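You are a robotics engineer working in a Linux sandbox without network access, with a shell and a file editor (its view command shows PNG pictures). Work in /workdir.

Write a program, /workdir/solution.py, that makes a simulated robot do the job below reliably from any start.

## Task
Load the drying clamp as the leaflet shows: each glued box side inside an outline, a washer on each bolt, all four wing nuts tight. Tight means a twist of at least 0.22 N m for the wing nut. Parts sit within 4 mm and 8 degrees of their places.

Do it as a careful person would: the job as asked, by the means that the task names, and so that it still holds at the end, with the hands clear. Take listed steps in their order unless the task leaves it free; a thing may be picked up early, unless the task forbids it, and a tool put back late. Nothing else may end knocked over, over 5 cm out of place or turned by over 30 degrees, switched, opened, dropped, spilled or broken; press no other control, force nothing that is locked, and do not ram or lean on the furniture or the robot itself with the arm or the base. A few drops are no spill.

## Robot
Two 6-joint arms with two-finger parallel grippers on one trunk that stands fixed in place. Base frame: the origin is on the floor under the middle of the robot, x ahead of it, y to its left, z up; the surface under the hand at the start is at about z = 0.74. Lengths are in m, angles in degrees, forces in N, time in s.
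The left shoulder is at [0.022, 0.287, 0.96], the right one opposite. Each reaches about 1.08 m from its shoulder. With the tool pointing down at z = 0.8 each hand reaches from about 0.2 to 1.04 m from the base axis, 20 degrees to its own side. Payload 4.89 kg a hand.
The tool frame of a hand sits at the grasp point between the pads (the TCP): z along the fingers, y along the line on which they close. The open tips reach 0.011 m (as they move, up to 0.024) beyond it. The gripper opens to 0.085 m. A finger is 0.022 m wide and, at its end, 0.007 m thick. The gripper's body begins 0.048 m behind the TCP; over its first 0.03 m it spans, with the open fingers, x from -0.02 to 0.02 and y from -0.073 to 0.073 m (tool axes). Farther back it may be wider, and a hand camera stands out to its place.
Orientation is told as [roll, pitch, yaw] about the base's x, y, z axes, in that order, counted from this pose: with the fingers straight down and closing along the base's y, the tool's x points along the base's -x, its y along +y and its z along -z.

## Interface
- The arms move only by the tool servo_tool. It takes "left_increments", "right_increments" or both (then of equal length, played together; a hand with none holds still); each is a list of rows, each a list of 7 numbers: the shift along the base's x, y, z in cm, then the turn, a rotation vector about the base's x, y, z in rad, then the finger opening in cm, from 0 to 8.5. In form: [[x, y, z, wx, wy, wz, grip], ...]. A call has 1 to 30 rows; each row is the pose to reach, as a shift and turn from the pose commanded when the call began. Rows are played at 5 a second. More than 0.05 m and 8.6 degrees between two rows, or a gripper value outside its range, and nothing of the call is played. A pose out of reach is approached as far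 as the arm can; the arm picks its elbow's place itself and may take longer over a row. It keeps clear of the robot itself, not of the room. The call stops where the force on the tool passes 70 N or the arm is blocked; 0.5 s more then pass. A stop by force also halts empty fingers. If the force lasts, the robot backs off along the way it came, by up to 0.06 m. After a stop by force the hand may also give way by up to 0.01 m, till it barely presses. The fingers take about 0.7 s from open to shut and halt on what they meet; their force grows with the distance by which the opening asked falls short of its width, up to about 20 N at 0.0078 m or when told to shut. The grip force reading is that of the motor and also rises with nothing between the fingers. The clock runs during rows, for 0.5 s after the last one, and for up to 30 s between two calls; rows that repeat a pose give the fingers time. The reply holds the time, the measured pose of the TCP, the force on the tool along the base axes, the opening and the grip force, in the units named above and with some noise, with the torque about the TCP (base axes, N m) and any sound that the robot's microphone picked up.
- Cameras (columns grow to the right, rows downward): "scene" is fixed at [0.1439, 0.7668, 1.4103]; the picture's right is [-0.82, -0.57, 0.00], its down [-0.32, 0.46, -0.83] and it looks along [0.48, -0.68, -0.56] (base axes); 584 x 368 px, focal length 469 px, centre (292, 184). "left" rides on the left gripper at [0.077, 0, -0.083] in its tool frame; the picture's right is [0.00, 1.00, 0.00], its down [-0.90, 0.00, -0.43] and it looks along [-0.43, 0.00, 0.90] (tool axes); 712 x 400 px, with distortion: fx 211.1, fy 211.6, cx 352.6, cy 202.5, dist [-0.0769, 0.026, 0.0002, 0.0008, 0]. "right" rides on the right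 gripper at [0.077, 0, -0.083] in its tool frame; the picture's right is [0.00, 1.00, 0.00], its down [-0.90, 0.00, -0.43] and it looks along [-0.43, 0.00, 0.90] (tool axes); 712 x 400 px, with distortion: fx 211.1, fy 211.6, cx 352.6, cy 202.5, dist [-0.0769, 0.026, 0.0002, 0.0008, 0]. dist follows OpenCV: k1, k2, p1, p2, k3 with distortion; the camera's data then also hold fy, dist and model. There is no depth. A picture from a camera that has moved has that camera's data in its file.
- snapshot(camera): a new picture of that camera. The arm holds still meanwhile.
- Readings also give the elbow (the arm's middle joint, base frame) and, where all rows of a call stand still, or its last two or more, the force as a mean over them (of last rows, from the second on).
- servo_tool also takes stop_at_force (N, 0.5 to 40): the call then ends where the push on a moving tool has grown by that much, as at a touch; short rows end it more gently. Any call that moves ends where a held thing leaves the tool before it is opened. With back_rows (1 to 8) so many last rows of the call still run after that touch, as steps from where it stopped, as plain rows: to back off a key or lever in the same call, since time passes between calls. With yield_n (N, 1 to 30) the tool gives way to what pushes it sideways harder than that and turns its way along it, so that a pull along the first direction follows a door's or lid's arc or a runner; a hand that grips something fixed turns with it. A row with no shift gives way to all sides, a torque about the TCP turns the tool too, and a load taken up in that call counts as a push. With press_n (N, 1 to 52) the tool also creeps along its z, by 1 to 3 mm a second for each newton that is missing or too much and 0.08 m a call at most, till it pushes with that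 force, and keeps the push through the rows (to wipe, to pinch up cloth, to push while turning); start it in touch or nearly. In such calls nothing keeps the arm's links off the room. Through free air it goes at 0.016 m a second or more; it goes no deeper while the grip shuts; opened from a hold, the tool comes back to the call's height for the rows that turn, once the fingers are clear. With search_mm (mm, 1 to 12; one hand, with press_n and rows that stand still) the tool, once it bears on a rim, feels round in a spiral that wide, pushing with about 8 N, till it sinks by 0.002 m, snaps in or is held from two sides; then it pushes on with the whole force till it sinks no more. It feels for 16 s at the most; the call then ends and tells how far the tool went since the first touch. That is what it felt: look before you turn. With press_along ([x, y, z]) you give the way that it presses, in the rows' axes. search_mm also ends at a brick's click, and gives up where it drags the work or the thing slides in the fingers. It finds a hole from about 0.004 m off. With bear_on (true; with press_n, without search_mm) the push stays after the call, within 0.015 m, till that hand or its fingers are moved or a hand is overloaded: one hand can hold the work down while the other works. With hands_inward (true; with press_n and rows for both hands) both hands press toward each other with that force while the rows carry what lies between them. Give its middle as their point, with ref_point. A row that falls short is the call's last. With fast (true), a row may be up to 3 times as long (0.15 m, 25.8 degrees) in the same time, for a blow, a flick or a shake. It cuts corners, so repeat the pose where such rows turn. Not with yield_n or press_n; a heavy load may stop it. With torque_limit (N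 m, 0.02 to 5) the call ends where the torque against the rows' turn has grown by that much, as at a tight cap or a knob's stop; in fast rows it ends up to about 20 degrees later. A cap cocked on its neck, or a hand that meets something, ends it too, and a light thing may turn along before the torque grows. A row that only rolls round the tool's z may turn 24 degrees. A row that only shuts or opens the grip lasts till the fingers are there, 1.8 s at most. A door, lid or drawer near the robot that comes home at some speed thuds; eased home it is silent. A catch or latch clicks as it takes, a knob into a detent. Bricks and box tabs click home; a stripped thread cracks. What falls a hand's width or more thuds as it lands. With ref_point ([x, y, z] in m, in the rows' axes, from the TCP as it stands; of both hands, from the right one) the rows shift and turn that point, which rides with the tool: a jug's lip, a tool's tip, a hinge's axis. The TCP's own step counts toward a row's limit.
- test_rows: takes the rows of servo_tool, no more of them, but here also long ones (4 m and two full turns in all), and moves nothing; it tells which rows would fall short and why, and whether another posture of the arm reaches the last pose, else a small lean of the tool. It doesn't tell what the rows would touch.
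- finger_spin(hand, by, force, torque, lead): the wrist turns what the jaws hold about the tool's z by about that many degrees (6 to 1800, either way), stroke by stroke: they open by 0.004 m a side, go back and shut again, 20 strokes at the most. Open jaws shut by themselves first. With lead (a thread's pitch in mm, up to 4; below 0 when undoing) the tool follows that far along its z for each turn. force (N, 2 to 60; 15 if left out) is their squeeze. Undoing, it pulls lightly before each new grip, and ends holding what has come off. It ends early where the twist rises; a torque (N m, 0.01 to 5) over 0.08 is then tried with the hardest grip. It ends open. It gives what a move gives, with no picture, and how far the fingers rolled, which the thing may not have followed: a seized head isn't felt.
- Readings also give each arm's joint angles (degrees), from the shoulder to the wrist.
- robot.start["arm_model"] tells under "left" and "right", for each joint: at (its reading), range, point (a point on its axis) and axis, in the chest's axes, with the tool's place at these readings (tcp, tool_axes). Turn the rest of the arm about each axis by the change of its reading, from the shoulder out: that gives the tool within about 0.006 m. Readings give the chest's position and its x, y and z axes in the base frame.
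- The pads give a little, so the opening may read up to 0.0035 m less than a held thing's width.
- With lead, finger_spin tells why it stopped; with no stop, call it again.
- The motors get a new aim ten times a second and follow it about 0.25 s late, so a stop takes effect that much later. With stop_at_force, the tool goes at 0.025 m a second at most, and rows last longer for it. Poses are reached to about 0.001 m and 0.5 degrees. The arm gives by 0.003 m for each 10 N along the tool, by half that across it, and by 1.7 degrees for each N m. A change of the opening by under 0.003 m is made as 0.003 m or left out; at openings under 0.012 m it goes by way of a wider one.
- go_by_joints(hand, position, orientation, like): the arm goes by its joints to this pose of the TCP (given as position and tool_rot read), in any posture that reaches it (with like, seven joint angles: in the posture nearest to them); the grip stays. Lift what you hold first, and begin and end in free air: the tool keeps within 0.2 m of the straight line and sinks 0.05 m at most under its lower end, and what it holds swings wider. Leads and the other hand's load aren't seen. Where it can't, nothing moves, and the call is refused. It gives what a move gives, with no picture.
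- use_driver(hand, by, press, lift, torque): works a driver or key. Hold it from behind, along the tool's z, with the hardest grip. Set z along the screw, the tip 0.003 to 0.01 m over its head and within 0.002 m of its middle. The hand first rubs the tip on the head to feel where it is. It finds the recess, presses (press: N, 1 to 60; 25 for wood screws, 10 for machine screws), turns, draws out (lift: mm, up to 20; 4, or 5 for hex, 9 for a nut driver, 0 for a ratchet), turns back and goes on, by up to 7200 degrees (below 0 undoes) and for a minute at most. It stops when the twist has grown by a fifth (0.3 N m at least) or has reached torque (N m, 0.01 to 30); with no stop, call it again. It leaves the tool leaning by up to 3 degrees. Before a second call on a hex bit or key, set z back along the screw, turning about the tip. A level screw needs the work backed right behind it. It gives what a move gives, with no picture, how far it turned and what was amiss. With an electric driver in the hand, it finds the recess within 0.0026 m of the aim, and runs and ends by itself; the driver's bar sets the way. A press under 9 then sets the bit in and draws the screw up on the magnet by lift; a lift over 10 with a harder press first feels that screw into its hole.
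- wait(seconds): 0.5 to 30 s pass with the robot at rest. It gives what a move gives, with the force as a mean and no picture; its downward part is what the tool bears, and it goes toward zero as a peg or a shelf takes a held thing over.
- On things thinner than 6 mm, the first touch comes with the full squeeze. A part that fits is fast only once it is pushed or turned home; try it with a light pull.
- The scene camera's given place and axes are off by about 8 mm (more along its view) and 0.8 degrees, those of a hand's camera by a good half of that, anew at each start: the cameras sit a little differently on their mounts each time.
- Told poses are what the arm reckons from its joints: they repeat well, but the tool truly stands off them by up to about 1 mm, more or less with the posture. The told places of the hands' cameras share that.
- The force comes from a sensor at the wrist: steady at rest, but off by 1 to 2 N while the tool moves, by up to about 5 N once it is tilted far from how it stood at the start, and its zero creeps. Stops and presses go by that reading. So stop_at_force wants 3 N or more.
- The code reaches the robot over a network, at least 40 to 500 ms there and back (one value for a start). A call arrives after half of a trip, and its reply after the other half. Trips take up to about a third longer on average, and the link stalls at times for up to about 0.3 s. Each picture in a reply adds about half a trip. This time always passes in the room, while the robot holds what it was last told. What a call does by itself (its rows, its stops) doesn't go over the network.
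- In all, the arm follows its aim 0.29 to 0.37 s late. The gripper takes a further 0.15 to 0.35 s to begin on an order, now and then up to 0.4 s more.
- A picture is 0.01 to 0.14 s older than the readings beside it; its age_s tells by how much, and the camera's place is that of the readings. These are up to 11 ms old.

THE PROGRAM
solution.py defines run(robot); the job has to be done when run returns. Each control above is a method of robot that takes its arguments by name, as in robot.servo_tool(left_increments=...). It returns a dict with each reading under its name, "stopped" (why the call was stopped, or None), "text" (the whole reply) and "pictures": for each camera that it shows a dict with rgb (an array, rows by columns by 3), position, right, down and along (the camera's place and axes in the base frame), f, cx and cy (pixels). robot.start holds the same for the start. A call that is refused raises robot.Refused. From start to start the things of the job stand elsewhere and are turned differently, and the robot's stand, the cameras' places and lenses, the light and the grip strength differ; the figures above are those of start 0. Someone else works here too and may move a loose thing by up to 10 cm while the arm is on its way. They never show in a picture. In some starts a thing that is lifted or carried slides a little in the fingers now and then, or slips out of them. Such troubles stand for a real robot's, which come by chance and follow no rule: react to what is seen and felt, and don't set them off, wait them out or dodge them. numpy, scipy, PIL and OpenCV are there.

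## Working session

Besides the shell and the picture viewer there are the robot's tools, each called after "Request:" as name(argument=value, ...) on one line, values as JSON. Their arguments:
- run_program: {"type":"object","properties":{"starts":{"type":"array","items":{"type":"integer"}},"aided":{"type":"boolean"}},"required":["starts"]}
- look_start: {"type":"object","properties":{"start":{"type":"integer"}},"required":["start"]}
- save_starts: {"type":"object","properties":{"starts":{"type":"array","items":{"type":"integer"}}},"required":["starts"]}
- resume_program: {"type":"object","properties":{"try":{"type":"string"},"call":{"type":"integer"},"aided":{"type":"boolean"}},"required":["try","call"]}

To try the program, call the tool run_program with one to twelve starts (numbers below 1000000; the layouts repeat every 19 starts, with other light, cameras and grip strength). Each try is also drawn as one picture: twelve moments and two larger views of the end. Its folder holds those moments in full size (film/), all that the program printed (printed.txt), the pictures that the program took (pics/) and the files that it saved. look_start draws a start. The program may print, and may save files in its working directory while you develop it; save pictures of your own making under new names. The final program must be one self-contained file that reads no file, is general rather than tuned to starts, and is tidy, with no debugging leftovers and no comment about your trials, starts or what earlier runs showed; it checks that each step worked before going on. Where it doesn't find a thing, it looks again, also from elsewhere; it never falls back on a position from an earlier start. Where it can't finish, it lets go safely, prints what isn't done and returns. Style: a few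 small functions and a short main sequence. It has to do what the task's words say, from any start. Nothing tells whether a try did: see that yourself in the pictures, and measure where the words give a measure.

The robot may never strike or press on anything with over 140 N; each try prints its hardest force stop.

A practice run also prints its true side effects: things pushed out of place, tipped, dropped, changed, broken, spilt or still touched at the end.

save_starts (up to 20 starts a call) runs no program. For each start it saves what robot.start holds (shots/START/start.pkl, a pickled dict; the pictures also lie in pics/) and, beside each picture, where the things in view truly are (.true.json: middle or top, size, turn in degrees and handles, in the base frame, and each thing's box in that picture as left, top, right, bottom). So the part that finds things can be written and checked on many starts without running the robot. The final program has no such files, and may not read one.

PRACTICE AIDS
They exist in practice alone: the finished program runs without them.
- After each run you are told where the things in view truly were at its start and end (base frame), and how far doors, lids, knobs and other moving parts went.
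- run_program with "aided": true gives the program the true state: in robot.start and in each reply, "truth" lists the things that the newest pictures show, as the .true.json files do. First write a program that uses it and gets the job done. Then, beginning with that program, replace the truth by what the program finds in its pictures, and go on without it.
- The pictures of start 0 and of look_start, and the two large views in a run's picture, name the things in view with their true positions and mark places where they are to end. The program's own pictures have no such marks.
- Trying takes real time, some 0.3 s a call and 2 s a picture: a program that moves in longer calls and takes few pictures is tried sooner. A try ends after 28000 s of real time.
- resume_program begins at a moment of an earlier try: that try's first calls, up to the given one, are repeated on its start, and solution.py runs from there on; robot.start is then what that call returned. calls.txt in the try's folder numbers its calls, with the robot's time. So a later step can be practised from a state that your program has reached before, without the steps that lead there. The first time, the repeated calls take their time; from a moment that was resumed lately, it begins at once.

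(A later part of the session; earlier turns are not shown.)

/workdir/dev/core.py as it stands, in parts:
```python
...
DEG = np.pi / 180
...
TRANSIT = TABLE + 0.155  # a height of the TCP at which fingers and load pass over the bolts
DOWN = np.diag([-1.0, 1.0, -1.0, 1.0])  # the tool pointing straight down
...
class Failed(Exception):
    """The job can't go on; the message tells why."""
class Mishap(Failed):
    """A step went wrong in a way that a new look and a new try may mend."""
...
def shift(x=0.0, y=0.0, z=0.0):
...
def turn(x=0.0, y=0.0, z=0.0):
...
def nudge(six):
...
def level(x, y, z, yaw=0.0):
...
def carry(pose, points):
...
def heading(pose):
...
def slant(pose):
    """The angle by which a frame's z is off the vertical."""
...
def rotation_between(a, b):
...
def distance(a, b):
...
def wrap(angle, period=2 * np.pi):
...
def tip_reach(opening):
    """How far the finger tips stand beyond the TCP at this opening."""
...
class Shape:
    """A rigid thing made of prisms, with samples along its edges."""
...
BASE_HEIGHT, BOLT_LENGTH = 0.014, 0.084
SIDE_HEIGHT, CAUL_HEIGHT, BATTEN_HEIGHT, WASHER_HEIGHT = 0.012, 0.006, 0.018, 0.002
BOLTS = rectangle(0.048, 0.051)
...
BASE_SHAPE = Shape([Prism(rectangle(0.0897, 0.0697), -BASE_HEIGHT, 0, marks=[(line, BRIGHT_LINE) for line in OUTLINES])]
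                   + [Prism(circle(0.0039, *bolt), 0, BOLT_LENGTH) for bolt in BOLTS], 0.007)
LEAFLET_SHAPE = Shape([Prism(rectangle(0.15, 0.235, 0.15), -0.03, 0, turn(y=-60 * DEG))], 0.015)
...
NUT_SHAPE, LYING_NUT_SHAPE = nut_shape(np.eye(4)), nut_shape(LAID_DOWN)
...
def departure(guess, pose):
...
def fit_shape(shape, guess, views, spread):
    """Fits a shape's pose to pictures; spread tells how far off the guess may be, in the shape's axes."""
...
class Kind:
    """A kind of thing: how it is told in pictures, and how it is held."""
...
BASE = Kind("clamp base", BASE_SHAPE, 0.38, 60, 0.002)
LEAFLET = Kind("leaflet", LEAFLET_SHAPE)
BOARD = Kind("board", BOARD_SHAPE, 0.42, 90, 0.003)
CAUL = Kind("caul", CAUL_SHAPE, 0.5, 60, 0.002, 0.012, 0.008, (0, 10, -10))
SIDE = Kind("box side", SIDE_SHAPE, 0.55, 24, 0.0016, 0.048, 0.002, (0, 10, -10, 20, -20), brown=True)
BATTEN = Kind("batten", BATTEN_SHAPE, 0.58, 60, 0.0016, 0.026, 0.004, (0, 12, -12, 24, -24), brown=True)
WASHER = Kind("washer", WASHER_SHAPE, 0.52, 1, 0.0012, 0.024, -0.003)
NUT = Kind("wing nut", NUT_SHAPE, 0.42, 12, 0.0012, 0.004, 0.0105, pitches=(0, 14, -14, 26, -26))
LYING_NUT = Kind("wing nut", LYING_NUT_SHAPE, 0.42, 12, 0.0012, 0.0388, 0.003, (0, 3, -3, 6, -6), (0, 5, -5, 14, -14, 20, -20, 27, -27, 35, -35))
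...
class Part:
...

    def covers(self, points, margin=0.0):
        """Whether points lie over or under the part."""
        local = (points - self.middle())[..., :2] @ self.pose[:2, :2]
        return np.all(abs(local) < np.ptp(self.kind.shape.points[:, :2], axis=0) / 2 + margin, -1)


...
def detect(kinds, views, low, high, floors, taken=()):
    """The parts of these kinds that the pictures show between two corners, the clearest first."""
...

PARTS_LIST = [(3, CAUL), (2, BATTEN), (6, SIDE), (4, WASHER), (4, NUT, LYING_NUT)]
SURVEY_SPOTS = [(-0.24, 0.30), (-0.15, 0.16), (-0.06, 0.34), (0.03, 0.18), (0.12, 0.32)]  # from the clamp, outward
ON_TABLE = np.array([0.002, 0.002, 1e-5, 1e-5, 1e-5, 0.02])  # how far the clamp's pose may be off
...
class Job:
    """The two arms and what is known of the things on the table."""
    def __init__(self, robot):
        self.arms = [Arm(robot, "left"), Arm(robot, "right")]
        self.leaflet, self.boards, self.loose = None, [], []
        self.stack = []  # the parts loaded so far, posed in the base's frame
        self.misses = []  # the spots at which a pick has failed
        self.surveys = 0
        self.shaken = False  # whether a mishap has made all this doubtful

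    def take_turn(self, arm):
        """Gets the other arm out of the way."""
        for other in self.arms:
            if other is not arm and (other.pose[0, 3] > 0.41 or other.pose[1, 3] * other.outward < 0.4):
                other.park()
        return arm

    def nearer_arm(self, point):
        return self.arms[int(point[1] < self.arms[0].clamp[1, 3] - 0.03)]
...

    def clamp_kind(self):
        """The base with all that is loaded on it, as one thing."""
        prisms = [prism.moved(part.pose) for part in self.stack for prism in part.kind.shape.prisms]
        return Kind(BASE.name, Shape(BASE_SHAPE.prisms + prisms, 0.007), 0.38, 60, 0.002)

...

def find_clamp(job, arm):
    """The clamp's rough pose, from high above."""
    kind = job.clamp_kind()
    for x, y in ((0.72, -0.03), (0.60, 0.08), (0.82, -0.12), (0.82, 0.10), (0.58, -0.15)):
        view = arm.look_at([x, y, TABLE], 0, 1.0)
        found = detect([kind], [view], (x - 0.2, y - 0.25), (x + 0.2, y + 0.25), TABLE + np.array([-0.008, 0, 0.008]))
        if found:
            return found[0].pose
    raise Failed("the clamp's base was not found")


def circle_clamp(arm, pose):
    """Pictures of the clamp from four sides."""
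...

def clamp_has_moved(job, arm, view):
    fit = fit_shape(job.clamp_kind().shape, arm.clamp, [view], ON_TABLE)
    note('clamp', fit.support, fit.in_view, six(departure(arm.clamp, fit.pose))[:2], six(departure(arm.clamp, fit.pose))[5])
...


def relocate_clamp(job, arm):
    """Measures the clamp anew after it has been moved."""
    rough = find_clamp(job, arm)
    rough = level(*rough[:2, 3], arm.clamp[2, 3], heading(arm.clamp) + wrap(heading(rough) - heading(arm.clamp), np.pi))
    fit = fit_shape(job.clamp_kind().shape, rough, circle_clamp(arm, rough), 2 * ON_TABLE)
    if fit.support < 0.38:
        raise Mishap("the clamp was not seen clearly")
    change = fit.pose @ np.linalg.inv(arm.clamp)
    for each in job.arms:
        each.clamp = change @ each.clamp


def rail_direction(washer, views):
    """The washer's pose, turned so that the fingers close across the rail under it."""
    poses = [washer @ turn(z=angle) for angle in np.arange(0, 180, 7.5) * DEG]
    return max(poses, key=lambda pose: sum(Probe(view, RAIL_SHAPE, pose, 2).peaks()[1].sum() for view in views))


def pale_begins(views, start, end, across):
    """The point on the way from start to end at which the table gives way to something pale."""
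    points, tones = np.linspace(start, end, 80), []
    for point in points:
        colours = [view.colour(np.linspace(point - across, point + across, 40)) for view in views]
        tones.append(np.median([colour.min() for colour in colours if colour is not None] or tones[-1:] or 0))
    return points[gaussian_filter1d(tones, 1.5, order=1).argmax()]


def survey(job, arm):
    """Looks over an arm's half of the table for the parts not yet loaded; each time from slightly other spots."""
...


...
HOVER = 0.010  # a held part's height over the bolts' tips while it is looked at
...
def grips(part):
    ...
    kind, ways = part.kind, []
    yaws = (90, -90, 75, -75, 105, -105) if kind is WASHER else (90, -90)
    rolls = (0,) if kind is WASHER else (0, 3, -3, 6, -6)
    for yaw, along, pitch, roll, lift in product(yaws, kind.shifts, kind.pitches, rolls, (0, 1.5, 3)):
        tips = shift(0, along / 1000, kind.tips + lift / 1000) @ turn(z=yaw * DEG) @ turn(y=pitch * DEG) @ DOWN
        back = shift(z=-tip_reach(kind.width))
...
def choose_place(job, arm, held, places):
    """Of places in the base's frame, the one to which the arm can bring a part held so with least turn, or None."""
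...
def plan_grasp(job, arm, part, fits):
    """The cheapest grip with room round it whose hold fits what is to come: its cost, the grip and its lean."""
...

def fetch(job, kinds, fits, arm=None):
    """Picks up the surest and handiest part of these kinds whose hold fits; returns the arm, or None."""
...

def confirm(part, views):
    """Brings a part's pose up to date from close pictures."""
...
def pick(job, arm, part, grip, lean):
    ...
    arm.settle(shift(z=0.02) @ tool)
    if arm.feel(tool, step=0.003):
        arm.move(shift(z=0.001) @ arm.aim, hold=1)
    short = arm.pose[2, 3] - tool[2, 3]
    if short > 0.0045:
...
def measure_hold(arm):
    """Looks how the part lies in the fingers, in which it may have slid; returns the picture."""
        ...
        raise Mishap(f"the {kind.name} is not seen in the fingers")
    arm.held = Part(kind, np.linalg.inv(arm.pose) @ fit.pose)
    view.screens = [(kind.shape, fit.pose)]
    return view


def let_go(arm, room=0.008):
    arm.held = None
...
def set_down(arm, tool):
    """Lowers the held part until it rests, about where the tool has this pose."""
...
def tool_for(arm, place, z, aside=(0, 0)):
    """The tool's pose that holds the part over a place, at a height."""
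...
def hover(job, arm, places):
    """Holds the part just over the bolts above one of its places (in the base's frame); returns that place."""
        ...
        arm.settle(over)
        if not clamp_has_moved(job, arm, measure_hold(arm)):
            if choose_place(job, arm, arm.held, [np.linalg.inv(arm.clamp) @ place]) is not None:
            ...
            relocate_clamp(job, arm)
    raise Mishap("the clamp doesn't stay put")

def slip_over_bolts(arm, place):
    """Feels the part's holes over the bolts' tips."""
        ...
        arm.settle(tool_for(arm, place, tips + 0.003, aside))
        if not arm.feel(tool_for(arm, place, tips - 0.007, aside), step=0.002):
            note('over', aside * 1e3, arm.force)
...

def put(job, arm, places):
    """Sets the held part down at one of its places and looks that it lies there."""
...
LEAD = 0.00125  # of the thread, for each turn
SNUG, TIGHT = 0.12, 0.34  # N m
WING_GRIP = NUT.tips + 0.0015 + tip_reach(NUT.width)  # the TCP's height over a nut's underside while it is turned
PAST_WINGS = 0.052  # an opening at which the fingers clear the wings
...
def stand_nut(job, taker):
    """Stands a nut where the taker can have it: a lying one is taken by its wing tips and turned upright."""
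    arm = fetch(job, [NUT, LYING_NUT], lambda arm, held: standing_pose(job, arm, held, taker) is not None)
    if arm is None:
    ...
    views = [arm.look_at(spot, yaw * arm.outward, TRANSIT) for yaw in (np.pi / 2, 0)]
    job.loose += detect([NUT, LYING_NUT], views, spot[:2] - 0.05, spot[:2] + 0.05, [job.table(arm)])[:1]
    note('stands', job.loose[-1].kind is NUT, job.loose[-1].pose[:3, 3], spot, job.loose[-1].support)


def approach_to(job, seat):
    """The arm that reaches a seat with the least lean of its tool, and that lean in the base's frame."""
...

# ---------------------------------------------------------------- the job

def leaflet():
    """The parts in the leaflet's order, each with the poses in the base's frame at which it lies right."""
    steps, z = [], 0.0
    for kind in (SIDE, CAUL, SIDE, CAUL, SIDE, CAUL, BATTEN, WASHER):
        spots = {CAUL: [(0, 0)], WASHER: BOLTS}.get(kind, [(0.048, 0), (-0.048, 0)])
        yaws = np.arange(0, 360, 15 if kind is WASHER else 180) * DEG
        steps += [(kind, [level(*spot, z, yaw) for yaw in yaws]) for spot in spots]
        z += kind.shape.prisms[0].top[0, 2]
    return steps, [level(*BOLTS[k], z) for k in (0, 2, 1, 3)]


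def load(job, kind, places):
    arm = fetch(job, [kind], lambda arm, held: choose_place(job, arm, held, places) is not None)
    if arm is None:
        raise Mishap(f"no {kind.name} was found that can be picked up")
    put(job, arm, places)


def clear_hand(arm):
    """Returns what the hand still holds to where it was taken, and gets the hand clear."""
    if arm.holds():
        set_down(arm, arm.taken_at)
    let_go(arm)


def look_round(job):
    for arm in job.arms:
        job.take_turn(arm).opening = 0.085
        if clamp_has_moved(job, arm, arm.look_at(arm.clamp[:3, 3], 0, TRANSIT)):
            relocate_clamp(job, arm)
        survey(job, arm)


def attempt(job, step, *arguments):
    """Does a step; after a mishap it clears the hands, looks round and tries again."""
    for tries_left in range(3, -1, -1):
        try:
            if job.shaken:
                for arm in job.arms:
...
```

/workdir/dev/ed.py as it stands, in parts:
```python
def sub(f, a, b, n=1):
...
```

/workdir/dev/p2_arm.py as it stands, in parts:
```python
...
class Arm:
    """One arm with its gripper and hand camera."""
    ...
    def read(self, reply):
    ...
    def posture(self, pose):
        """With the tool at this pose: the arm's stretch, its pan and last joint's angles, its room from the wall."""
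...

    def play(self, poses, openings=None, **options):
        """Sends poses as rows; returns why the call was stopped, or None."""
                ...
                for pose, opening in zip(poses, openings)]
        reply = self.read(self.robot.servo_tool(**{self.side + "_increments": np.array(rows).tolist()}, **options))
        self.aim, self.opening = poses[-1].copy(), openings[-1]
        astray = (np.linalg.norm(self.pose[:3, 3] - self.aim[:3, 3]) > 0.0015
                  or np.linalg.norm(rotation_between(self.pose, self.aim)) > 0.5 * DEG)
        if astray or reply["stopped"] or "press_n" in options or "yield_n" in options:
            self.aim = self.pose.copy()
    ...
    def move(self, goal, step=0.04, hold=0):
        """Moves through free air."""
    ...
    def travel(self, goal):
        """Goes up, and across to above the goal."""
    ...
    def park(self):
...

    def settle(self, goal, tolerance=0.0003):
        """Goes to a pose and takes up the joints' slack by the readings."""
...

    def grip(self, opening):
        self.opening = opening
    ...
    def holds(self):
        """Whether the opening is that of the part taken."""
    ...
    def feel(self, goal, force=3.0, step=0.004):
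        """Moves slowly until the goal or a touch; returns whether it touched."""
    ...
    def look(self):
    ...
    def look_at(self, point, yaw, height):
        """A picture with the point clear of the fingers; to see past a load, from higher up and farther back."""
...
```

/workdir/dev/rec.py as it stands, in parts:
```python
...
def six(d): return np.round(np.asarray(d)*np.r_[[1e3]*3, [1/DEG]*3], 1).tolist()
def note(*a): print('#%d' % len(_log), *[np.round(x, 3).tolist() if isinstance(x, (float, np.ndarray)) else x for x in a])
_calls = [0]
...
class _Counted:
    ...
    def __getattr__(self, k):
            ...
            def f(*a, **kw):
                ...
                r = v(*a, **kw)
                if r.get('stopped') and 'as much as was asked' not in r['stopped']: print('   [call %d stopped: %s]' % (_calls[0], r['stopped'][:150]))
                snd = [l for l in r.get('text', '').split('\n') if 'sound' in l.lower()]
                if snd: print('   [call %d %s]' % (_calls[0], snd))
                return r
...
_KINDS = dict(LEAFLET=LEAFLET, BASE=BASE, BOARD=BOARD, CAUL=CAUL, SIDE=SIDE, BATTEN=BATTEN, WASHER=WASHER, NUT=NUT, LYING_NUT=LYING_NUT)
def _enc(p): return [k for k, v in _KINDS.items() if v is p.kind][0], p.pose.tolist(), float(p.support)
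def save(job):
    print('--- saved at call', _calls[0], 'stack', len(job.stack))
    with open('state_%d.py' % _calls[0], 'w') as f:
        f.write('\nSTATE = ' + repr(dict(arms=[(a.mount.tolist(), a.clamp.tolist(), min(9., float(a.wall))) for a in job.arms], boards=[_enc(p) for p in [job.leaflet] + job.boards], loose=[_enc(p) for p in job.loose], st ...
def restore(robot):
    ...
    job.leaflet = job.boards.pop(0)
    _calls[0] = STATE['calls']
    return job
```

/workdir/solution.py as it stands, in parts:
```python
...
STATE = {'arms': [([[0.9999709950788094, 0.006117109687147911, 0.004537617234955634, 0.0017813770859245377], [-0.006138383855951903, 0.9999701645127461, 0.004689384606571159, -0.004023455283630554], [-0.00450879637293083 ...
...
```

```bash
cd /workdir/dev; python3 - <<'E'
from ed import sub
def cut(f, a, b):
    s=open(f).read(); i=s.index(a); return s[i:s.index(b,i)] if b else s[i:]
# ---- arm
sub('p2_arm.py','''        reply = self.read(self.robot.servo_tool(**{self.side + "_increments": np.array(rows).tolist()}, **options))
''','''        try:
            reply = self.read(self.robot.servo_tool(**{self.side + "_increments": np.array(rows).tolist()}, **options))
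        except self.robot.Refused as refusal:
            raise Mishap(f"a move of the {self.side} arm was refused: {refusal}") from refusal
''')
sub('p2_arm.py',cut('p2_arm.py','    def play(','        try:'),'''    def play(self, poses, **options):
        """Sends poses as rows; returns why the call was stopped, or None."""
        rows = [[*(100 * (pose[:3, 3] - self.aim[:3, 3])), *rotation_between(self.aim, pose), 100 * self.opening]
                for pose in poses]
''')
sub('p2_arm.py','self.aim, self.opening = poses[-1].copy(), openings[-1]','self.aim = poses[-1].copy()')
sub('p2_arm.py',cut('p2_arm.py','    def settle(','    def grip('),'''    def settle(self, goal):
        """Goes to a pose and takes up the joints' slack by the readings."""
        self.move(goal, 0.015, hold=1)
        for _ in range(2):
            trace('settle', _, distance(self.pose, goal) * 1e3, np.linalg.norm(rotation_between(self.pose, goal)) / DEG)
            if distance(self.pose, goal) < 0.0004 and np.linalg.norm(rotation_between(self.pose, goal)) < 0.35 * DEG:
                break
            self.aim = self.pose.copy()
            self.play([goal] * 2)

''')
# ---- kinds
sub('p6_find.py','0.52, 1, 0.0012, 0.024, -0.003)','0.52, 1, 0.0012, 0.024, -0.001)')
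sub('p6_find.py','''    def covers(self''','''    def top(self):
        return self.pose[2, 3] + self.kind.shape.prisms[0].top[0, 2]

    def covers(self''')
# ---- scene
sub('p7_scene.py','''PARTS_LIST = [(3, CAUL), (2, BATTEN), (6, SIDE), (4, WASHER), (4, NUT, LYING_NUT)]''',
'''ANY_NUT = (NUT, LYING_NUT)
PARTS_LIST = {(CAUL,): 3, (BATTEN,): 2, (SIDE,): 6, (WASHER,): 4, ANY_NUT: 4}''')
sub('p7_scene.py',cut('p7_scene.py','        self.stack = []','    def take_turn'),'''        self.stack = []  # the parts loaded so far, posed in the base's frame
        self.nuts = {}  # likewise the nuts that are known to be on their bolts, by the bolt's number
        self.misses = []  # the spots at which a pick has failed
        self.surveys = 0
        self.busy, self.wanted = None, None  # the arm at work, and the kinds of part it went for last

''')
sub('p7_scene.py','''                other.park()
        return arm
''','''                other.park()
        self.busy = arm
        return arm
''')
sub('p7_scene.py',cut('p7_scene.py','    def clamp_kind','def find_clamp'),'''    def loaded(self):
        return self.stack + list(self.nuts.values())

    def lacks(self, kinds):
        """Whether a part of these kinds is not accounted for."""
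        return sum(part.kind in kinds for part in self.loose + self.loaded()) < PARTS_LIST[kinds]

    def clamp_kind(self):
        """The base with all that is loaded on it, as one thing."""
        prisms = [prism.moved(part.pose) for part in self.loaded() for prism in part.kind.shape.prisms]
        return Kind(BASE.name, Shape(BASE_SHAPE.prisms + prisms, 0.007), 0.33, 60, 0.002)

    def obstacles(self, arm):
        loaded = [Part(part.kind, arm.clamp @ part.pose) for part in self.loaded()]
        return [self.leaflet, Part(BASE, arm.clamp)] + self.boards + self.loose + loaded


''')
sub('p7_scene.py','''    raise Failed("the clamp's base was not found")''','''    raise Mishap("the clamp's base was not found")''')
sub('p7_scene.py',cut('p7_scene.py','def clamp_has_moved','def rail_direction'),'''def relocate_clamp(job, arm):
    """Measures the clamp anew after it has been moved."""
    rough = find_clamp(job, arm)
    rough = level(*rough[:2, 3], arm.clamp[2, 3], heading(arm.clamp) + wrap(heading(rough) - heading(arm.clamp), np.pi))
    fit = fit_shape(job.clamp_kind().shape, rough, circle_clamp(arm, rough), 2 * ON_TABLE)
    note('relocated', fit.support, six(departure(arm.clamp, fit.pose)))
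    if fit.support < 0.33:
        raise Mishap("the clamp was not seen clearly")
    change = fit.pose @ np.linalg.inv(arm.clamp)
    for each in [each for each in job.arms if distance(each.clamp, arm.clamp) < 0.007]:
        each.clamp = change @ each.clamp


def clamp_has_moved(job, arm, view, tolerance=0.0018):
    """Whether a picture shows the clamp elsewhere than it was; if so, it is measured anew."""
    fit = fit_shape(job.clamp_kind().shape, arm.clamp, [view], ON_TABLE)
    note('clamp', fit.support, fit.in_view, six(departure(arm.clamp, fit.pose))[:2], six(departure(arm.clamp, fit.pose))[5])
    change = np.linalg.norm(carry(fit.pose, BASE_SHAPE.points) - carry(arm.clamp, BASE_SHAPE.points), axis=1).max()
    moved = (fit.in_view > 0.08 and fit.support < 0.25) or change * fit.in_view > tolerance
    if moved:
        relocate_clamp(job, arm)
    return moved


''')
sub('p7_scene.py',cut('p7_scene.py','def survey',None),'''def survey(job, arm, sorts=tuple(PARTS_LIST)):
    """Looks over an arm's half of the table for these sorts of part; each time from slightly other spots."""
    job.take_turn(arm).opening = 0.085
    job.surveys += 1
    aside = 0.04 * np.array([np.cos(2.4 * job.surveys), np.sin(2.4 * job.surveys), 0])
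    centre, table = arm.clamp[:3, 3] - [0, 0, BASE_HEIGHT], job.table(arm)
    views = [arm.look_at(centre + aside + [x, y * arm.outward, 0], 0, TRANSIT + 0.02) for x, y in SURVEY_SPOTS]
    if job.leaflet is None:
        job.leaflet = Part(LEAFLET, shift(*pale_begins(views, centre + [0.06, 0, 0], centre + [0.3, 0, 0], [0, 0.1, 0])))
    if arm.side == "right" and arm.wall == np.inf:
        arm.wall = -pale_begins(views, centre - [0, 0.44, 0], centre - [0, 0.76, 0], [0.25, 0, 0])[1]
        note('wall', arm.wall, job.leaflet.pose[:3, 3])
    for view in views:
        view.screens.append((LEAFLET_SHAPE, job.leaflet.pose))
    low, high = np.sort(centre[:2] + np.array([[-0.38, -0.08], [0.30, 0.58]]) * [1, arm.outward], 0)
    if not any(job.nearer_arm(board.middle()) is arm for board in job.boards):
        job.boards += detect([BOARD], views, low, high, [table], [Part(BASE, arm.clamp)])[:1]
    for kinds in sorts:
        job.loose = [part for part in job.loose if part.kind not in kinds or job.nearer_arm(part.middle()) is not arm]
        for part in detect(kinds, views, low, high, [table, table + 0.006], job.loose + [Part(BASE, arm.clamp)]):
            if part.kind is WASHER:
                part.pose = rail_direction(part.pose, views)
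            job.loose.append(part)
            note('found', part.kind.name, part.pose[:3, 3], round(heading(part.pose) / DEG), round(slant(part.pose) / DEG), part.support, part.kind is LYING_NUT)


def look_on_clamp(job, arm, kinds):
    """Looks for parts that have come to lie on the clamp without being counted as loaded."""
    views = circle_clamp(job.take_turn(arm), arm.clamp)
    if clamp_has_moved(job, arm, views[-1], 0.0035):
        views = circle_clamp(arm, arm.clamp)
    floors = sorted({0.0} | {round(part.top(), 3) for part in job.stack})[-3:] + [BOLT_LENGTH]
    centre = arm.clamp[:2, 3]
    for part in detect(kinds, views, centre - 0.12, centre + 0.12, arm.clamp[2, 3] + np.array(floors), job.loose):
        middle = carry(np.linalg.inv(arm.clamp), part.middle())
        known = [other.middle() for other in job.stack if other.kind is part.kind]
        if kinds is ANY_NUT:
            known = [[*bolt, middle[2]] for bolt in BOLTS]
        note('on clamp', part.kind.name, middle * 1e3, part.support)
        if all(np.linalg.norm(middle - point) > 0.009 for point in known):
            job.loose.append(part)


def look_for_missing(job):
    """Finds the parts that an arm went for last, looking farther afield as long as one is missing."""
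    arm, other = sorted(job.arms, key=lambda arm: arm is not job.busy)
    survey(job, arm, [job.wanted])
    if job.lacks(job.wanted):
        look_on_clamp(job, arm, job.wanted)
    if job.lacks(job.wanted):
        survey(job, other, [job.wanted])
''')
# ---- handling
sub('p8_handle.py',cut('p8_handle.py','    yaws = (90, -90, 75','        tips = shift('),'''    yaws, rolls, lifts = (90, -90), (0, 3, -3, 6, -6), (0, 1.5, 3)
    if kind is WASHER:
        yaws, rolls, lifts = range(-180, 180, 15), (0,), (0,)
    for yaw, along, pitch, roll, lift in product(yaws, kind.shifts, kind.pitches, rolls, lifts):
''')
sub('p8_handle.py',cut('p8_handle.py','def fetch','def confirm'),'''def fetch(job, kinds, fits, arms=None):
    """Picks up the best part of these kinds whose hold fits, strays on the clamp first; returns the arm, or None."""
    plans, job.wanted = [], ANY_NUT if NUT in kinds else kinds
    for part in [part for part in job.loose if part.kind in kinds]:
        for arm in arms or sorted(job.arms, key=lambda arm: arm is not job.nearer_arm(part.middle())):
            plan = plan_grasp(job, arm, part, lambda held: fits(arm, held))
            if plan:
                doubt = 400 * max(0, part.kind.support + 0.1 - part.support)
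                misses = sum(distance(part.pose, miss) < 0.02 for miss in job.misses)
                stray = Part(BASE, arm.clamp).covers(part.middle())
                plans.append((plan[0] + doubt + 30 * misses - 100 * stray, arm, part, *plan[1:]))
                break
    if not plans:
        return None
    _, arm, part, grip, lean = min(plans, key=lambda plan: plan[0])
    note('plan', arm.side, part.kind.name, part.pose[:3, 3], [round(float(p[0]), 1) for p in plans], round(slant(grip) / DEG))
    job.misses.append(part.pose)
    pick(job, arm, part, grip, lean)
    job.misses.pop()
    return arm


''')
sub('p8_handle.py','''    if arm.feel(tool, step=0.003):
        arm.move(shift(z=0.001) @ arm.aim, hold=1)
''','''    if kind is WASHER:  # so thin a thing needs the finger tips beside its rail, or right down on what it lies on
        arm.feel(shift(z=-0.002) @ tool, step=0.003)
    elif arm.feel(tool, step=0.003):
        arm.move(shift(z=0.001) @ arm.aim, hold=1)
''')
sub('p8_handle.py','''    arm.held = Part(kind, np.linalg.inv(arm.pose) @ fit.pose)
    view.screens = [(kind.shape, fit.pose)]
''','''    view.screens = [(kind.shape, fit.pose)]
    if kind is WASHER:  # it tilts freely between the pads, and the bolt levels it
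        fit.pose = shift(*(fit.pose - expected)[:3, 3]) @ expected
    arm.held = Part(kind, np.linalg.inv(arm.pose) @ fit.pose)
''')
sub('p8_handle.py',cut('p8_handle.py','        if not clamp_has_moved(job, arm, measure_hold','    raise Mishap("the clamp doesn'),'''        if not clamp_has_moved(job, arm, measure_hold(arm), 0.0035 if arm.held.kind is NUT else 0.0018):
            if choose_place(job, arm, arm.held, [np.linalg.inv(arm.clamp) @ place]) is not None:
                return place
''')
sub('p8_handle.py','tips - 0.007, aside','tips - 0.006, aside')
sub('p8_handle.py',cut('p8_handle.py','def put(',None),'''def lower_into(arm, place):
    """Lowers the held part from over the bolts till it rests; it may have slid in the fingers on the way."""
    kind = arm.held.kind
    aside = (0, 0) if kind is SIDE else slip_over_bolts(arm, place)
    if not arm.feel(tool_for(arm, place, place[2, 3] + 0.006, aside), 7):
        arm.feel(tool_for(arm, place, place[2, 3] - 0.004, aside), step=0.002)
    highest = place[2, 3] + (0.007 if kind is WASHER else 0.004)  # the finger tips stand out under a washer
    note('put', kind.name, ((arm.pose @ arm.held.pose)[2, 3] - place[2, 3]) * 1e3, arm.force)
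    if (arm.pose @ arm.held.pose)[2, 3] > highest:
        measure_hold(arm)
    if (arm.pose @ arm.held.pose)[2, 3] > highest:
        raise Mishap(f"the {kind.name} doesn't go down to its place")


def count_as_loaded(job, arm, part, places):
    """Adds a part to the stack if it lies at one of the places; returns whether it does."""
    for place in places:
        off = departure(arm.clamp @ place, part.pose)
        if np.hypot(*off[:2]) < 0.003 and abs(off[2]) < 0.004 and np.linalg.norm(off[3:]) < 6 * DEG:
            job.stack.append(Part(part.kind, place @ nudge(off * [0.5, 0.5, 0, 0, 0, 0.5])))
            return True
    return False


def load(job, kind, places):
    """Brings a part of this kind to one of its places, and looks that it lies there."""
    for part in job.loose:
        if part.kind is kind and count_as_loaded(job, job.busy, part, places):
            return job.loose.remove(part)
    arm = fetch(job, (kind,), lambda arm, held: choose_place(job, arm, held, places) is not None)
    if arm is None:
        raise Mishap(f"no {kind.name} was found that can be picked up")
    place = hover(job, arm, places)
    lower_into(arm, place)
    let_go(arm)
    arm.opening = 0.085
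    fit = fit_shape(kind.shape, place, [arm.look_at(place[:3, 3], heading(arm.pose @ DOWN), TRANSIT)], kind.spread() / 2)
    note('lies', kind.name, fit.support, fit.in_view, six(departure(place, fit.pose)))
    if fit.support < 0.35 or not count_as_loaded(job, arm, Part(kind, fit.pose), places):
        raise Mishap(f"the {kind.name} doesn't lie at its place")
''')
sub('p8_handle.py','''        if not clamp_has_moved(job, arm, measure''','''        if not clamp_has_moved(job, arm, measure''')
# ---- nuts
f='p9_nuts.py'
sub(f,'''SNUG, TIGHT = 0.12, 0.34  # N m
WING_GRIP = NUT.tips + 0.0015 + tip_reach(NUT.width)''','''CAUGHT = BOLT_LENGTH - 0.0032  # a nut's height over the base as it catches the thread
SEAT = 3 * (SIDE_HEIGHT + CAUL_HEIGHT) + BATTEN_HEIGHT + WASHER_HEIGHT  # and when it is home
SNUG, TIGHT = 0.12, 0.33  # N m
WING_GRIP = 0.013 + tip_reach(NUT.width)''')
sub(f,'fetch(job, [NUT, LYING_NUT],','fetch(job, ANY_NUT,')
sub(f,'detect([NUT, LYING_NUT],','detect(ANY_NUT,')
sub(f,'''[job.table(arm)])[:1]
    note('stands', job.loose[-1].kind is NUT, job.loose[-1].pose[:3, 3], spot, job.loose[-1].support)
''','''[job.table(arm)])[:1]
    note('stands', [(p.kind is NUT, p.pose[:3, 3].round(3).tolist(), round(float(p.support), 2)) for p in job.loose[-1:]], spot)
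''')
sub(f,cut(f,'def approach_to',None),'''def approach_to(job, bolt):
    """A bolt's seat, the arm that reaches it with the least lean of its tool, and that lean; in the base's frame."""
    seat = shift(*BOLTS[bolt], SEAT)
    for angle, arm in product(np.arange(0, 6, 0.5) * DEG, job.arms):
        pan = arm.posture(arm.clamp @ seat @ DOWN).pan - heading(arm.clamp)
        lean = turn(angle * np.sin(pan), -angle * np.cos(pan))
        highest = arm.clamp @ shift(*BOLTS[bolt], BOLT_LENGTH + HOVER) @ lean @ shift(z=WING_GRIP) @ DOWN
        if arm.posture(highest).stretch < 0.81:
            return seat, arm, lean
    raise Failed("a bolt is out of reach")


def nut_on_bolt(job, arm, seat):
    """Looks at a bolt from two sides; returns the nut on it, posed in the base's frame, or None."""
    job.take_turn(arm).opening = 0.085
    pan = arm.posture(arm.clamp @ seat @ DOWN).pan
    views = [arm.look_at((arm.clamp @ seat)[:3, 3], pan + yaw * DEG, TRANSIT) for yaw in (-40, 50)]
    if clamp_has_moved(job, arm, views[-1], 0.0035):
        raise Mishap("the clamp has been moved")
    spread = [0.0015, 0.0015, 0.003, 0.005, 0.005, 0.15]
    fits = [fit_shape(NUT_SHAPE, arm.clamp @ seat @ level(0, 0, 0.003, yaw * DEG), views, spread) for yaw in range(0, 180, 20)]
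    fit = max(fits, key=lambda fit: fit.support)
    pose = np.linalg.inv(arm.clamp) @ fit.pose
    note('on bolt?', [round(float(f.support), 2) for f in fits], (pose - seat)[:3, 3] * 1e3, heading(pose) / DEG)
    return Part(NUT, level(*pose[:3, 3], heading(pose))) if fit.support > 0.34 else None


def stroke(arm, nut, step, **options):
    """Pinches the wings and turns them clockwise, following the thread; returns whether the twist ended that."""
    before, roll = arm.pose, arm.posture(arm.pose).roll
    angle = min(roll + np.pi / 2, 27 * step)
    angles = np.linspace(0, angle, int(np.ceil(angle / step)) + 1)
    arm.opening = 0.0
    stopped = arm.play([arm.aim @ level(0, 0, a * LEAD / (2 * np.pi), a) for a in angles], **options)
    turned = roll - arm.posture(arm.pose).roll
    aside = arm.clamp[:3, :3].T @ (arm.pose - before)[:3, 3]  # giving way, the tool ends mirrored about the bolt
    nut.pose = shift(*aside[:2] / 2, -turned * LEAD / (2 * np.pi)) @ nut.pose @ turn(z=-turned)
    note('stroke', bool(stopped), round(turned / DEG), arm.width * 1e3, (nut.pose[:3, 3] * 1e3).round(1), arm.force, arm.torque[2])
    if arm.width < NUT.width / 2:
        raise Mishap("the fingers lost a wing nut on its bolt")
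    if stopped and "torque" not in stopped:
        raise Mishap(f"a wing nut's turn was stopped: {stopped}")
    return stopped is not None


def catch_thread(arm, place):
    """Feels the held nut onto its bolt and turns it till it withstands a pull; returns it, posed in the base's frame."""
    tips = arm.clamp[2, 3] + BOLT_LENGTH
    for _ in range(3):
        arm.settle(tool_for(arm, place, tips + HOVER))
        arm.feel(tool_for(arm, place, tips - 0.004), step=0.002)
        note('touch', ((arm.pose @ arm.held.pose)[2, 3] - tips) * 1e3, arm.force)
        arm.play([arm.aim] * 2, press_n=5, search_mm=4)
        pose = np.linalg.inv(arm.clamp) @ arm.pose @ arm.held.pose
        note('searched', (arm.pose @ arm.held.pose - place)[:2, 3] * 1e3, (pose[2, 3] - BOLT_LENGTH) * 1e3, arm.force)
        nut = Part(NUT, level(*pose[:2, 3], CAUGHT, heading(pose)))
        stroke(arm, nut, 12 * DEG, press_n=4, yield_n=2, torque_limit=2 * SNUG)
        if arm.feel(shift(z=0.008) @ arm.aim, 8, 0.002):
            arm.held = None
            return nut
    raise Mishap("the wing nut doesn't catch its thread")


def start_nut(job, arm, seat, lean):
    """Brings a nut to a bolt and starts it on the thread; returns it, posed in the base's frame."""
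    places = [seat @ lean @ turn(z=yaw * DEG) for yaw in range(0, 360, 30)]

    def upright(arm, held):
        return slant(held.pose) < DEG and choose_place(job, arm, held, places) is not None

    for _ in range(4):
        if fetch(job, (NUT,), upright, [arm]):
            place = hover(job, arm, places)
            return catch_thread(arm, place @ turn(z=np.pi / 2 - arm.posture(arm.pose).roll))
        stand_nut(job, arm)
    raise Mishap("no wing nut stays upright")


def straddle(job, arm, nut, lean):
    """Brings the open fingers round the wings of a nut on its bolt, the wrist wound back for a stroke."""
    tools = [arm.clamp @ shift(*nut.pose[:3, 3]) @ lean @ level(0, 0, WING_GRIP, heading(nut.pose) + yaw) @ DOWN
             for yaw in (np.pi / 2, -np.pi / 2)]
    tool = min(tools, key=lambda tool: abs(wrap(arm.posture(tool).roll - 35 * DEG)))
    arm.opening = PAST_WINGS
    if np.linalg.norm((arm.pose - tool)[:3, 3]) > 0.015:
        job.take_turn(arm).travel(tool)
        if clamp_has_moved(job, arm, arm.look(), 0.0035):
            raise Mishap("the clamp has been moved")
        if arm.feel(tool, 5):
            raise Mishap("the fingers met something beside a wing nut")
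        return
    back = arm.posture(tool).roll - arm.posture(arm.aim).roll
    angles = np.linspace(back, 0, int(np.ceil(abs(back) / (22.6 * DEG))) + 1)
    arm.play([arm.aim] + [tool @ turn(z=angle) for angle in angles] + [tool])


def run_nut_down(job, bolt):
    """Runs a nut down a bolt to just short of its seat: pulled home alone, it would tip the stack."""
    seat, arm, lean = approach_to(job, bolt)
    nut = nut_on_bolt(job, arm, seat) or start_nut(job, arm, seat, lean)
    while nut.pose[2, 3] > SEAT + 0.0014:
        straddle(job, arm, nut, lean)
        if stroke(arm, nut, 22.6 * DEG, yield_n=2, torque_limit=SNUG):
            break
    job.nuts[bolt] = nut
    let_go(arm, PAST_WINGS)


def tighten(job, bolt, torque):
    """Turns a bolt's nut till the twist reaches the torque; returns how far it went down."""
    seat, arm, lean = approach_to(job, bolt)
    nut = job.nuts.pop(bolt, None) or nut_on_bolt(job, arm, seat)
    if nut is None:
        raise Mishap("a wing nut is not seen on its bolt")
    start = nut.pose[2, 3]
    while nut.pose[2, 3] > start - 0.005:
        straddle(job, arm, nut, lean)
        if stroke(arm, nut, 7 * DEG, yield_n=2, torque_limit=torque) if torque == SNUG else stroke(arm, nut, 3 * DEG, torque_limit=torque):
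            job.nuts[bolt] = nut
            let_go(arm, PAST_WINGS)
            return start - nut.pose[2, 3]
    raise Mishap("a wing nut turns on and on")


def check_seat(job, bolt):
    seat, arm, _ = approach_to(job, bolt)
    nut = nut_on_bolt(job, arm, seat)
    if nut is None or nut.pose[2, 3] > SEAT + 0.004:
        raise Mishap("a wing nut is not seen down on its washer")
''')
open('pa_main.py','w').write('''

# ---------------------------------------------------------------- the job

CROSSWISE = (0, 2, 1, 3)  # the bolts' numbers


def leaflet(clamp):
    """The parts in the leaflet's order, each with the poses in the base's frame at which it lies right."""
    far_first = sorted(BOLTS, key=lambda bolt: -carry(clamp, [*bolt, 0]) @ [1, 0.5, 0])
    steps, z = [], 0.0
    for kind in (SIDE, CAUL, SIDE, CAUL, SIDE, CAUL, BATTEN, WASHER):
        spots = {CAUL: [(0, 0)], WASHER: far_first}.get(kind, [(0.048, 0), (-0.048, 0)])
        yaws = np.arange(0, 360, 10 if kind is WASHER else 180) * DEG
        steps += [(kind, [level(*spot, z, yaw) for yaw in yaws]) for spot in spots]
        z += kind.shape.prisms[0].top[0, 2]
    return steps


def clear_hand(arm):
    """Returns what the hand still holds to where it was taken, unless that is stuck, and gets the hand clear."""
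    if arm.holds() and not arm.feel(shift(z=0.02) @ arm.aim, 9):
        set_down(arm, arm.taken_at)
    let_go(arm)


def attempt(job, step, *arguments):
    """Does a step; after a mishap it clears the hand, looks round and tries again."""
    for tries in range(8):
        try:
            if tries:
                clear_hand(job.busy)
                if job.wanted and (job.lacks(job.wanted) or tries > 1):
                    look_for_missing(job)
            return step(job, *arguments)
        except Mishap as mishap:
            print(f"Mishap: {mishap}.")
            reason = mishap
    raise Failed(reason)


def load_clamp(job):
    for step in (calibrate, survey):
        for arm in job.arms:
            attempt(job, step, arm)
    save(job)
    rest(job)


def rest(job):
    for kind, places in leaflet(job.arms[0].clamp)[len(job.stack):]:
        attempt(job, load, kind, places)
        save(job)
    for bolt in CROSSWISE:
        if bolt in job.nuts: continue
        attempt(job, run_nut_down, bolt)
        save(job)
    for bolt in CROSSWISE:
        attempt(job, tighten, bolt, SNUG)
    for _ in range(5):
        if max([attempt(job, tighten, bolt, TIGHT) for bolt in CROSSWISE]) < LEAD / 15:
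            break
    else:
        raise Failed("the wing nuts don't stay tight")
    save(job)
    for bolt in CROSSWISE:
        attempt(job, check_seat, bolt)


def run(robot):
    job = Job(robot)
    try:
        load_clamp(job)
        print("The clamp is loaded and its four wing nuts are tight.")
    except Failed as failure:
        print(f"Not done, as {failure}: {len(job.stack)} of 15 parts are loaded, {len(job.nuts)} of 4 wing nuts are on,"
              " and these aren't known to be tight.")
    for arm in job.arms:
        for ending in (clear_hand, Arm.park):
            try:
                ending(arm)
            except Mishap as mishap:
                print(f"Mishap: {mishap}.")
''')
s=open('rec.py').read()
s=s.replace("def note(*a): print('#%d' % len(_log), *[np.round(x, 3).tolist() if isinstance(x, (float, np.ndarray)) else x for x in a])",
"""_print = print
def print(*a, quiet=False, name='log.txt'):
    with open(name, 'a') as f: _print(*a, file=f)
    if not quiet: _print(*[str(x)[:70] for x in a])
def note(*a, name='log.txt'): print('#%d' % len(_log), *[np.round(x, 3).tolist() if isinstance(x, (float, np.ndarray)) else x for x in a], quiet=True, name=name)
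def trace(*a): note(*a, name='trace.txt')""")
s=s.replace("not in r['stopped']: print('   [call %d stopped: %s]' % (_calls[0], r['stopped'][:150]))","not in r['stopped'] and 'torque grew' not in r['stopped']: print('   [call %d stopped: %s]' % (_calls[0], r['stopped'][:110]), quiet=True)")
s=s.replace("print('   [call %d %s]' % (_calls[0], snd))","print('   [call %d %s]' % (_calls[0], snd), quiet=True)")
s=s.replace("print('--- saved at call', _calls[0], 'stack', len(job.stack))","print('--- saved at call', _calls[0], 'stack', len(job.stack), len(job.nuts), quiet=True)")
s=s.replace("calls=_calls[0]))","nuts={k: _enc(p) for k, p in job.nuts.items()}, calls=_calls[0]))")
s=s.replace("    _calls[0] = STATE['calls']","    _calls[0] = STATE['calls']\n    job.nuts = {k: Part(_KINDS[n], np.array(p), s) for k, (n, p, s) in STATE.get('nuts', {}).items()}\n    job.busy = job.arms[0]")
s+='''
_run = run
def run(robot):
    import traceback
    try: _run(robot)
    except Exception:
        print(traceback.format_exc(), quiet=True); _print('CRASH', traceback.format_exc()[-300:])
'''
open('rec.py','w').write(s)
open('eR.py','w').write('''
def load_clamp(job):
    job.__dict__.update(restore(job.arms[0].robot._r).__dict__)
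    rest(job)
''')
E
./build.sh rec.py; grep -n "put(\|shaken\|\.spin(" p*.py; wc -l core.py
```

```text
1403 core.py
```

```bash
cd /workdir; ls; ls dev; wc -l dev/p*.py dev/rec.py
```

```text
__pycache__
dev
dev_bak1
pics
runs
shots
solution.py
start0
v
ba0.py
build.sh
core.py
e1.py
e2.py
e3.py
e4.py
e5.py
e6.py
eR.py
ed.py
exp_base.py
mont.py
off.py
p1_head.py
p2_arm.py
p3_shapes.py
p4_view.py
p5_calib.py
p6_find.py
p7_scene.py
p8_handle.py
p9_nuts.py
pa_main.py
rec.py
t1.py
t10.py
t11.py
t12.py
t13.py
t14.py
t15.py
t16.py
t17.py
t18.py
t19.py
t2.py
t20.py
t21.py
t22.py
t23.py
t24.py
t25.py
t3.py
t4.py
t5.py
t6.py
t7.py
t8.py
t9.py
vis0.py
   88 dev/p1_head.py
  162 dev/p2_arm.py
  134 dev/p3_shapes.py
  133 dev/p4_view.py
   19 dev/p5_calib.py
  160 dev/p6_find.py
  200 dev/p7_scene.py
  239 dev/p8_handle.py
  185 dev/p9_nuts.py
   83 dev/pa_main.py
   68 dev/rec.py
 1471 total
```

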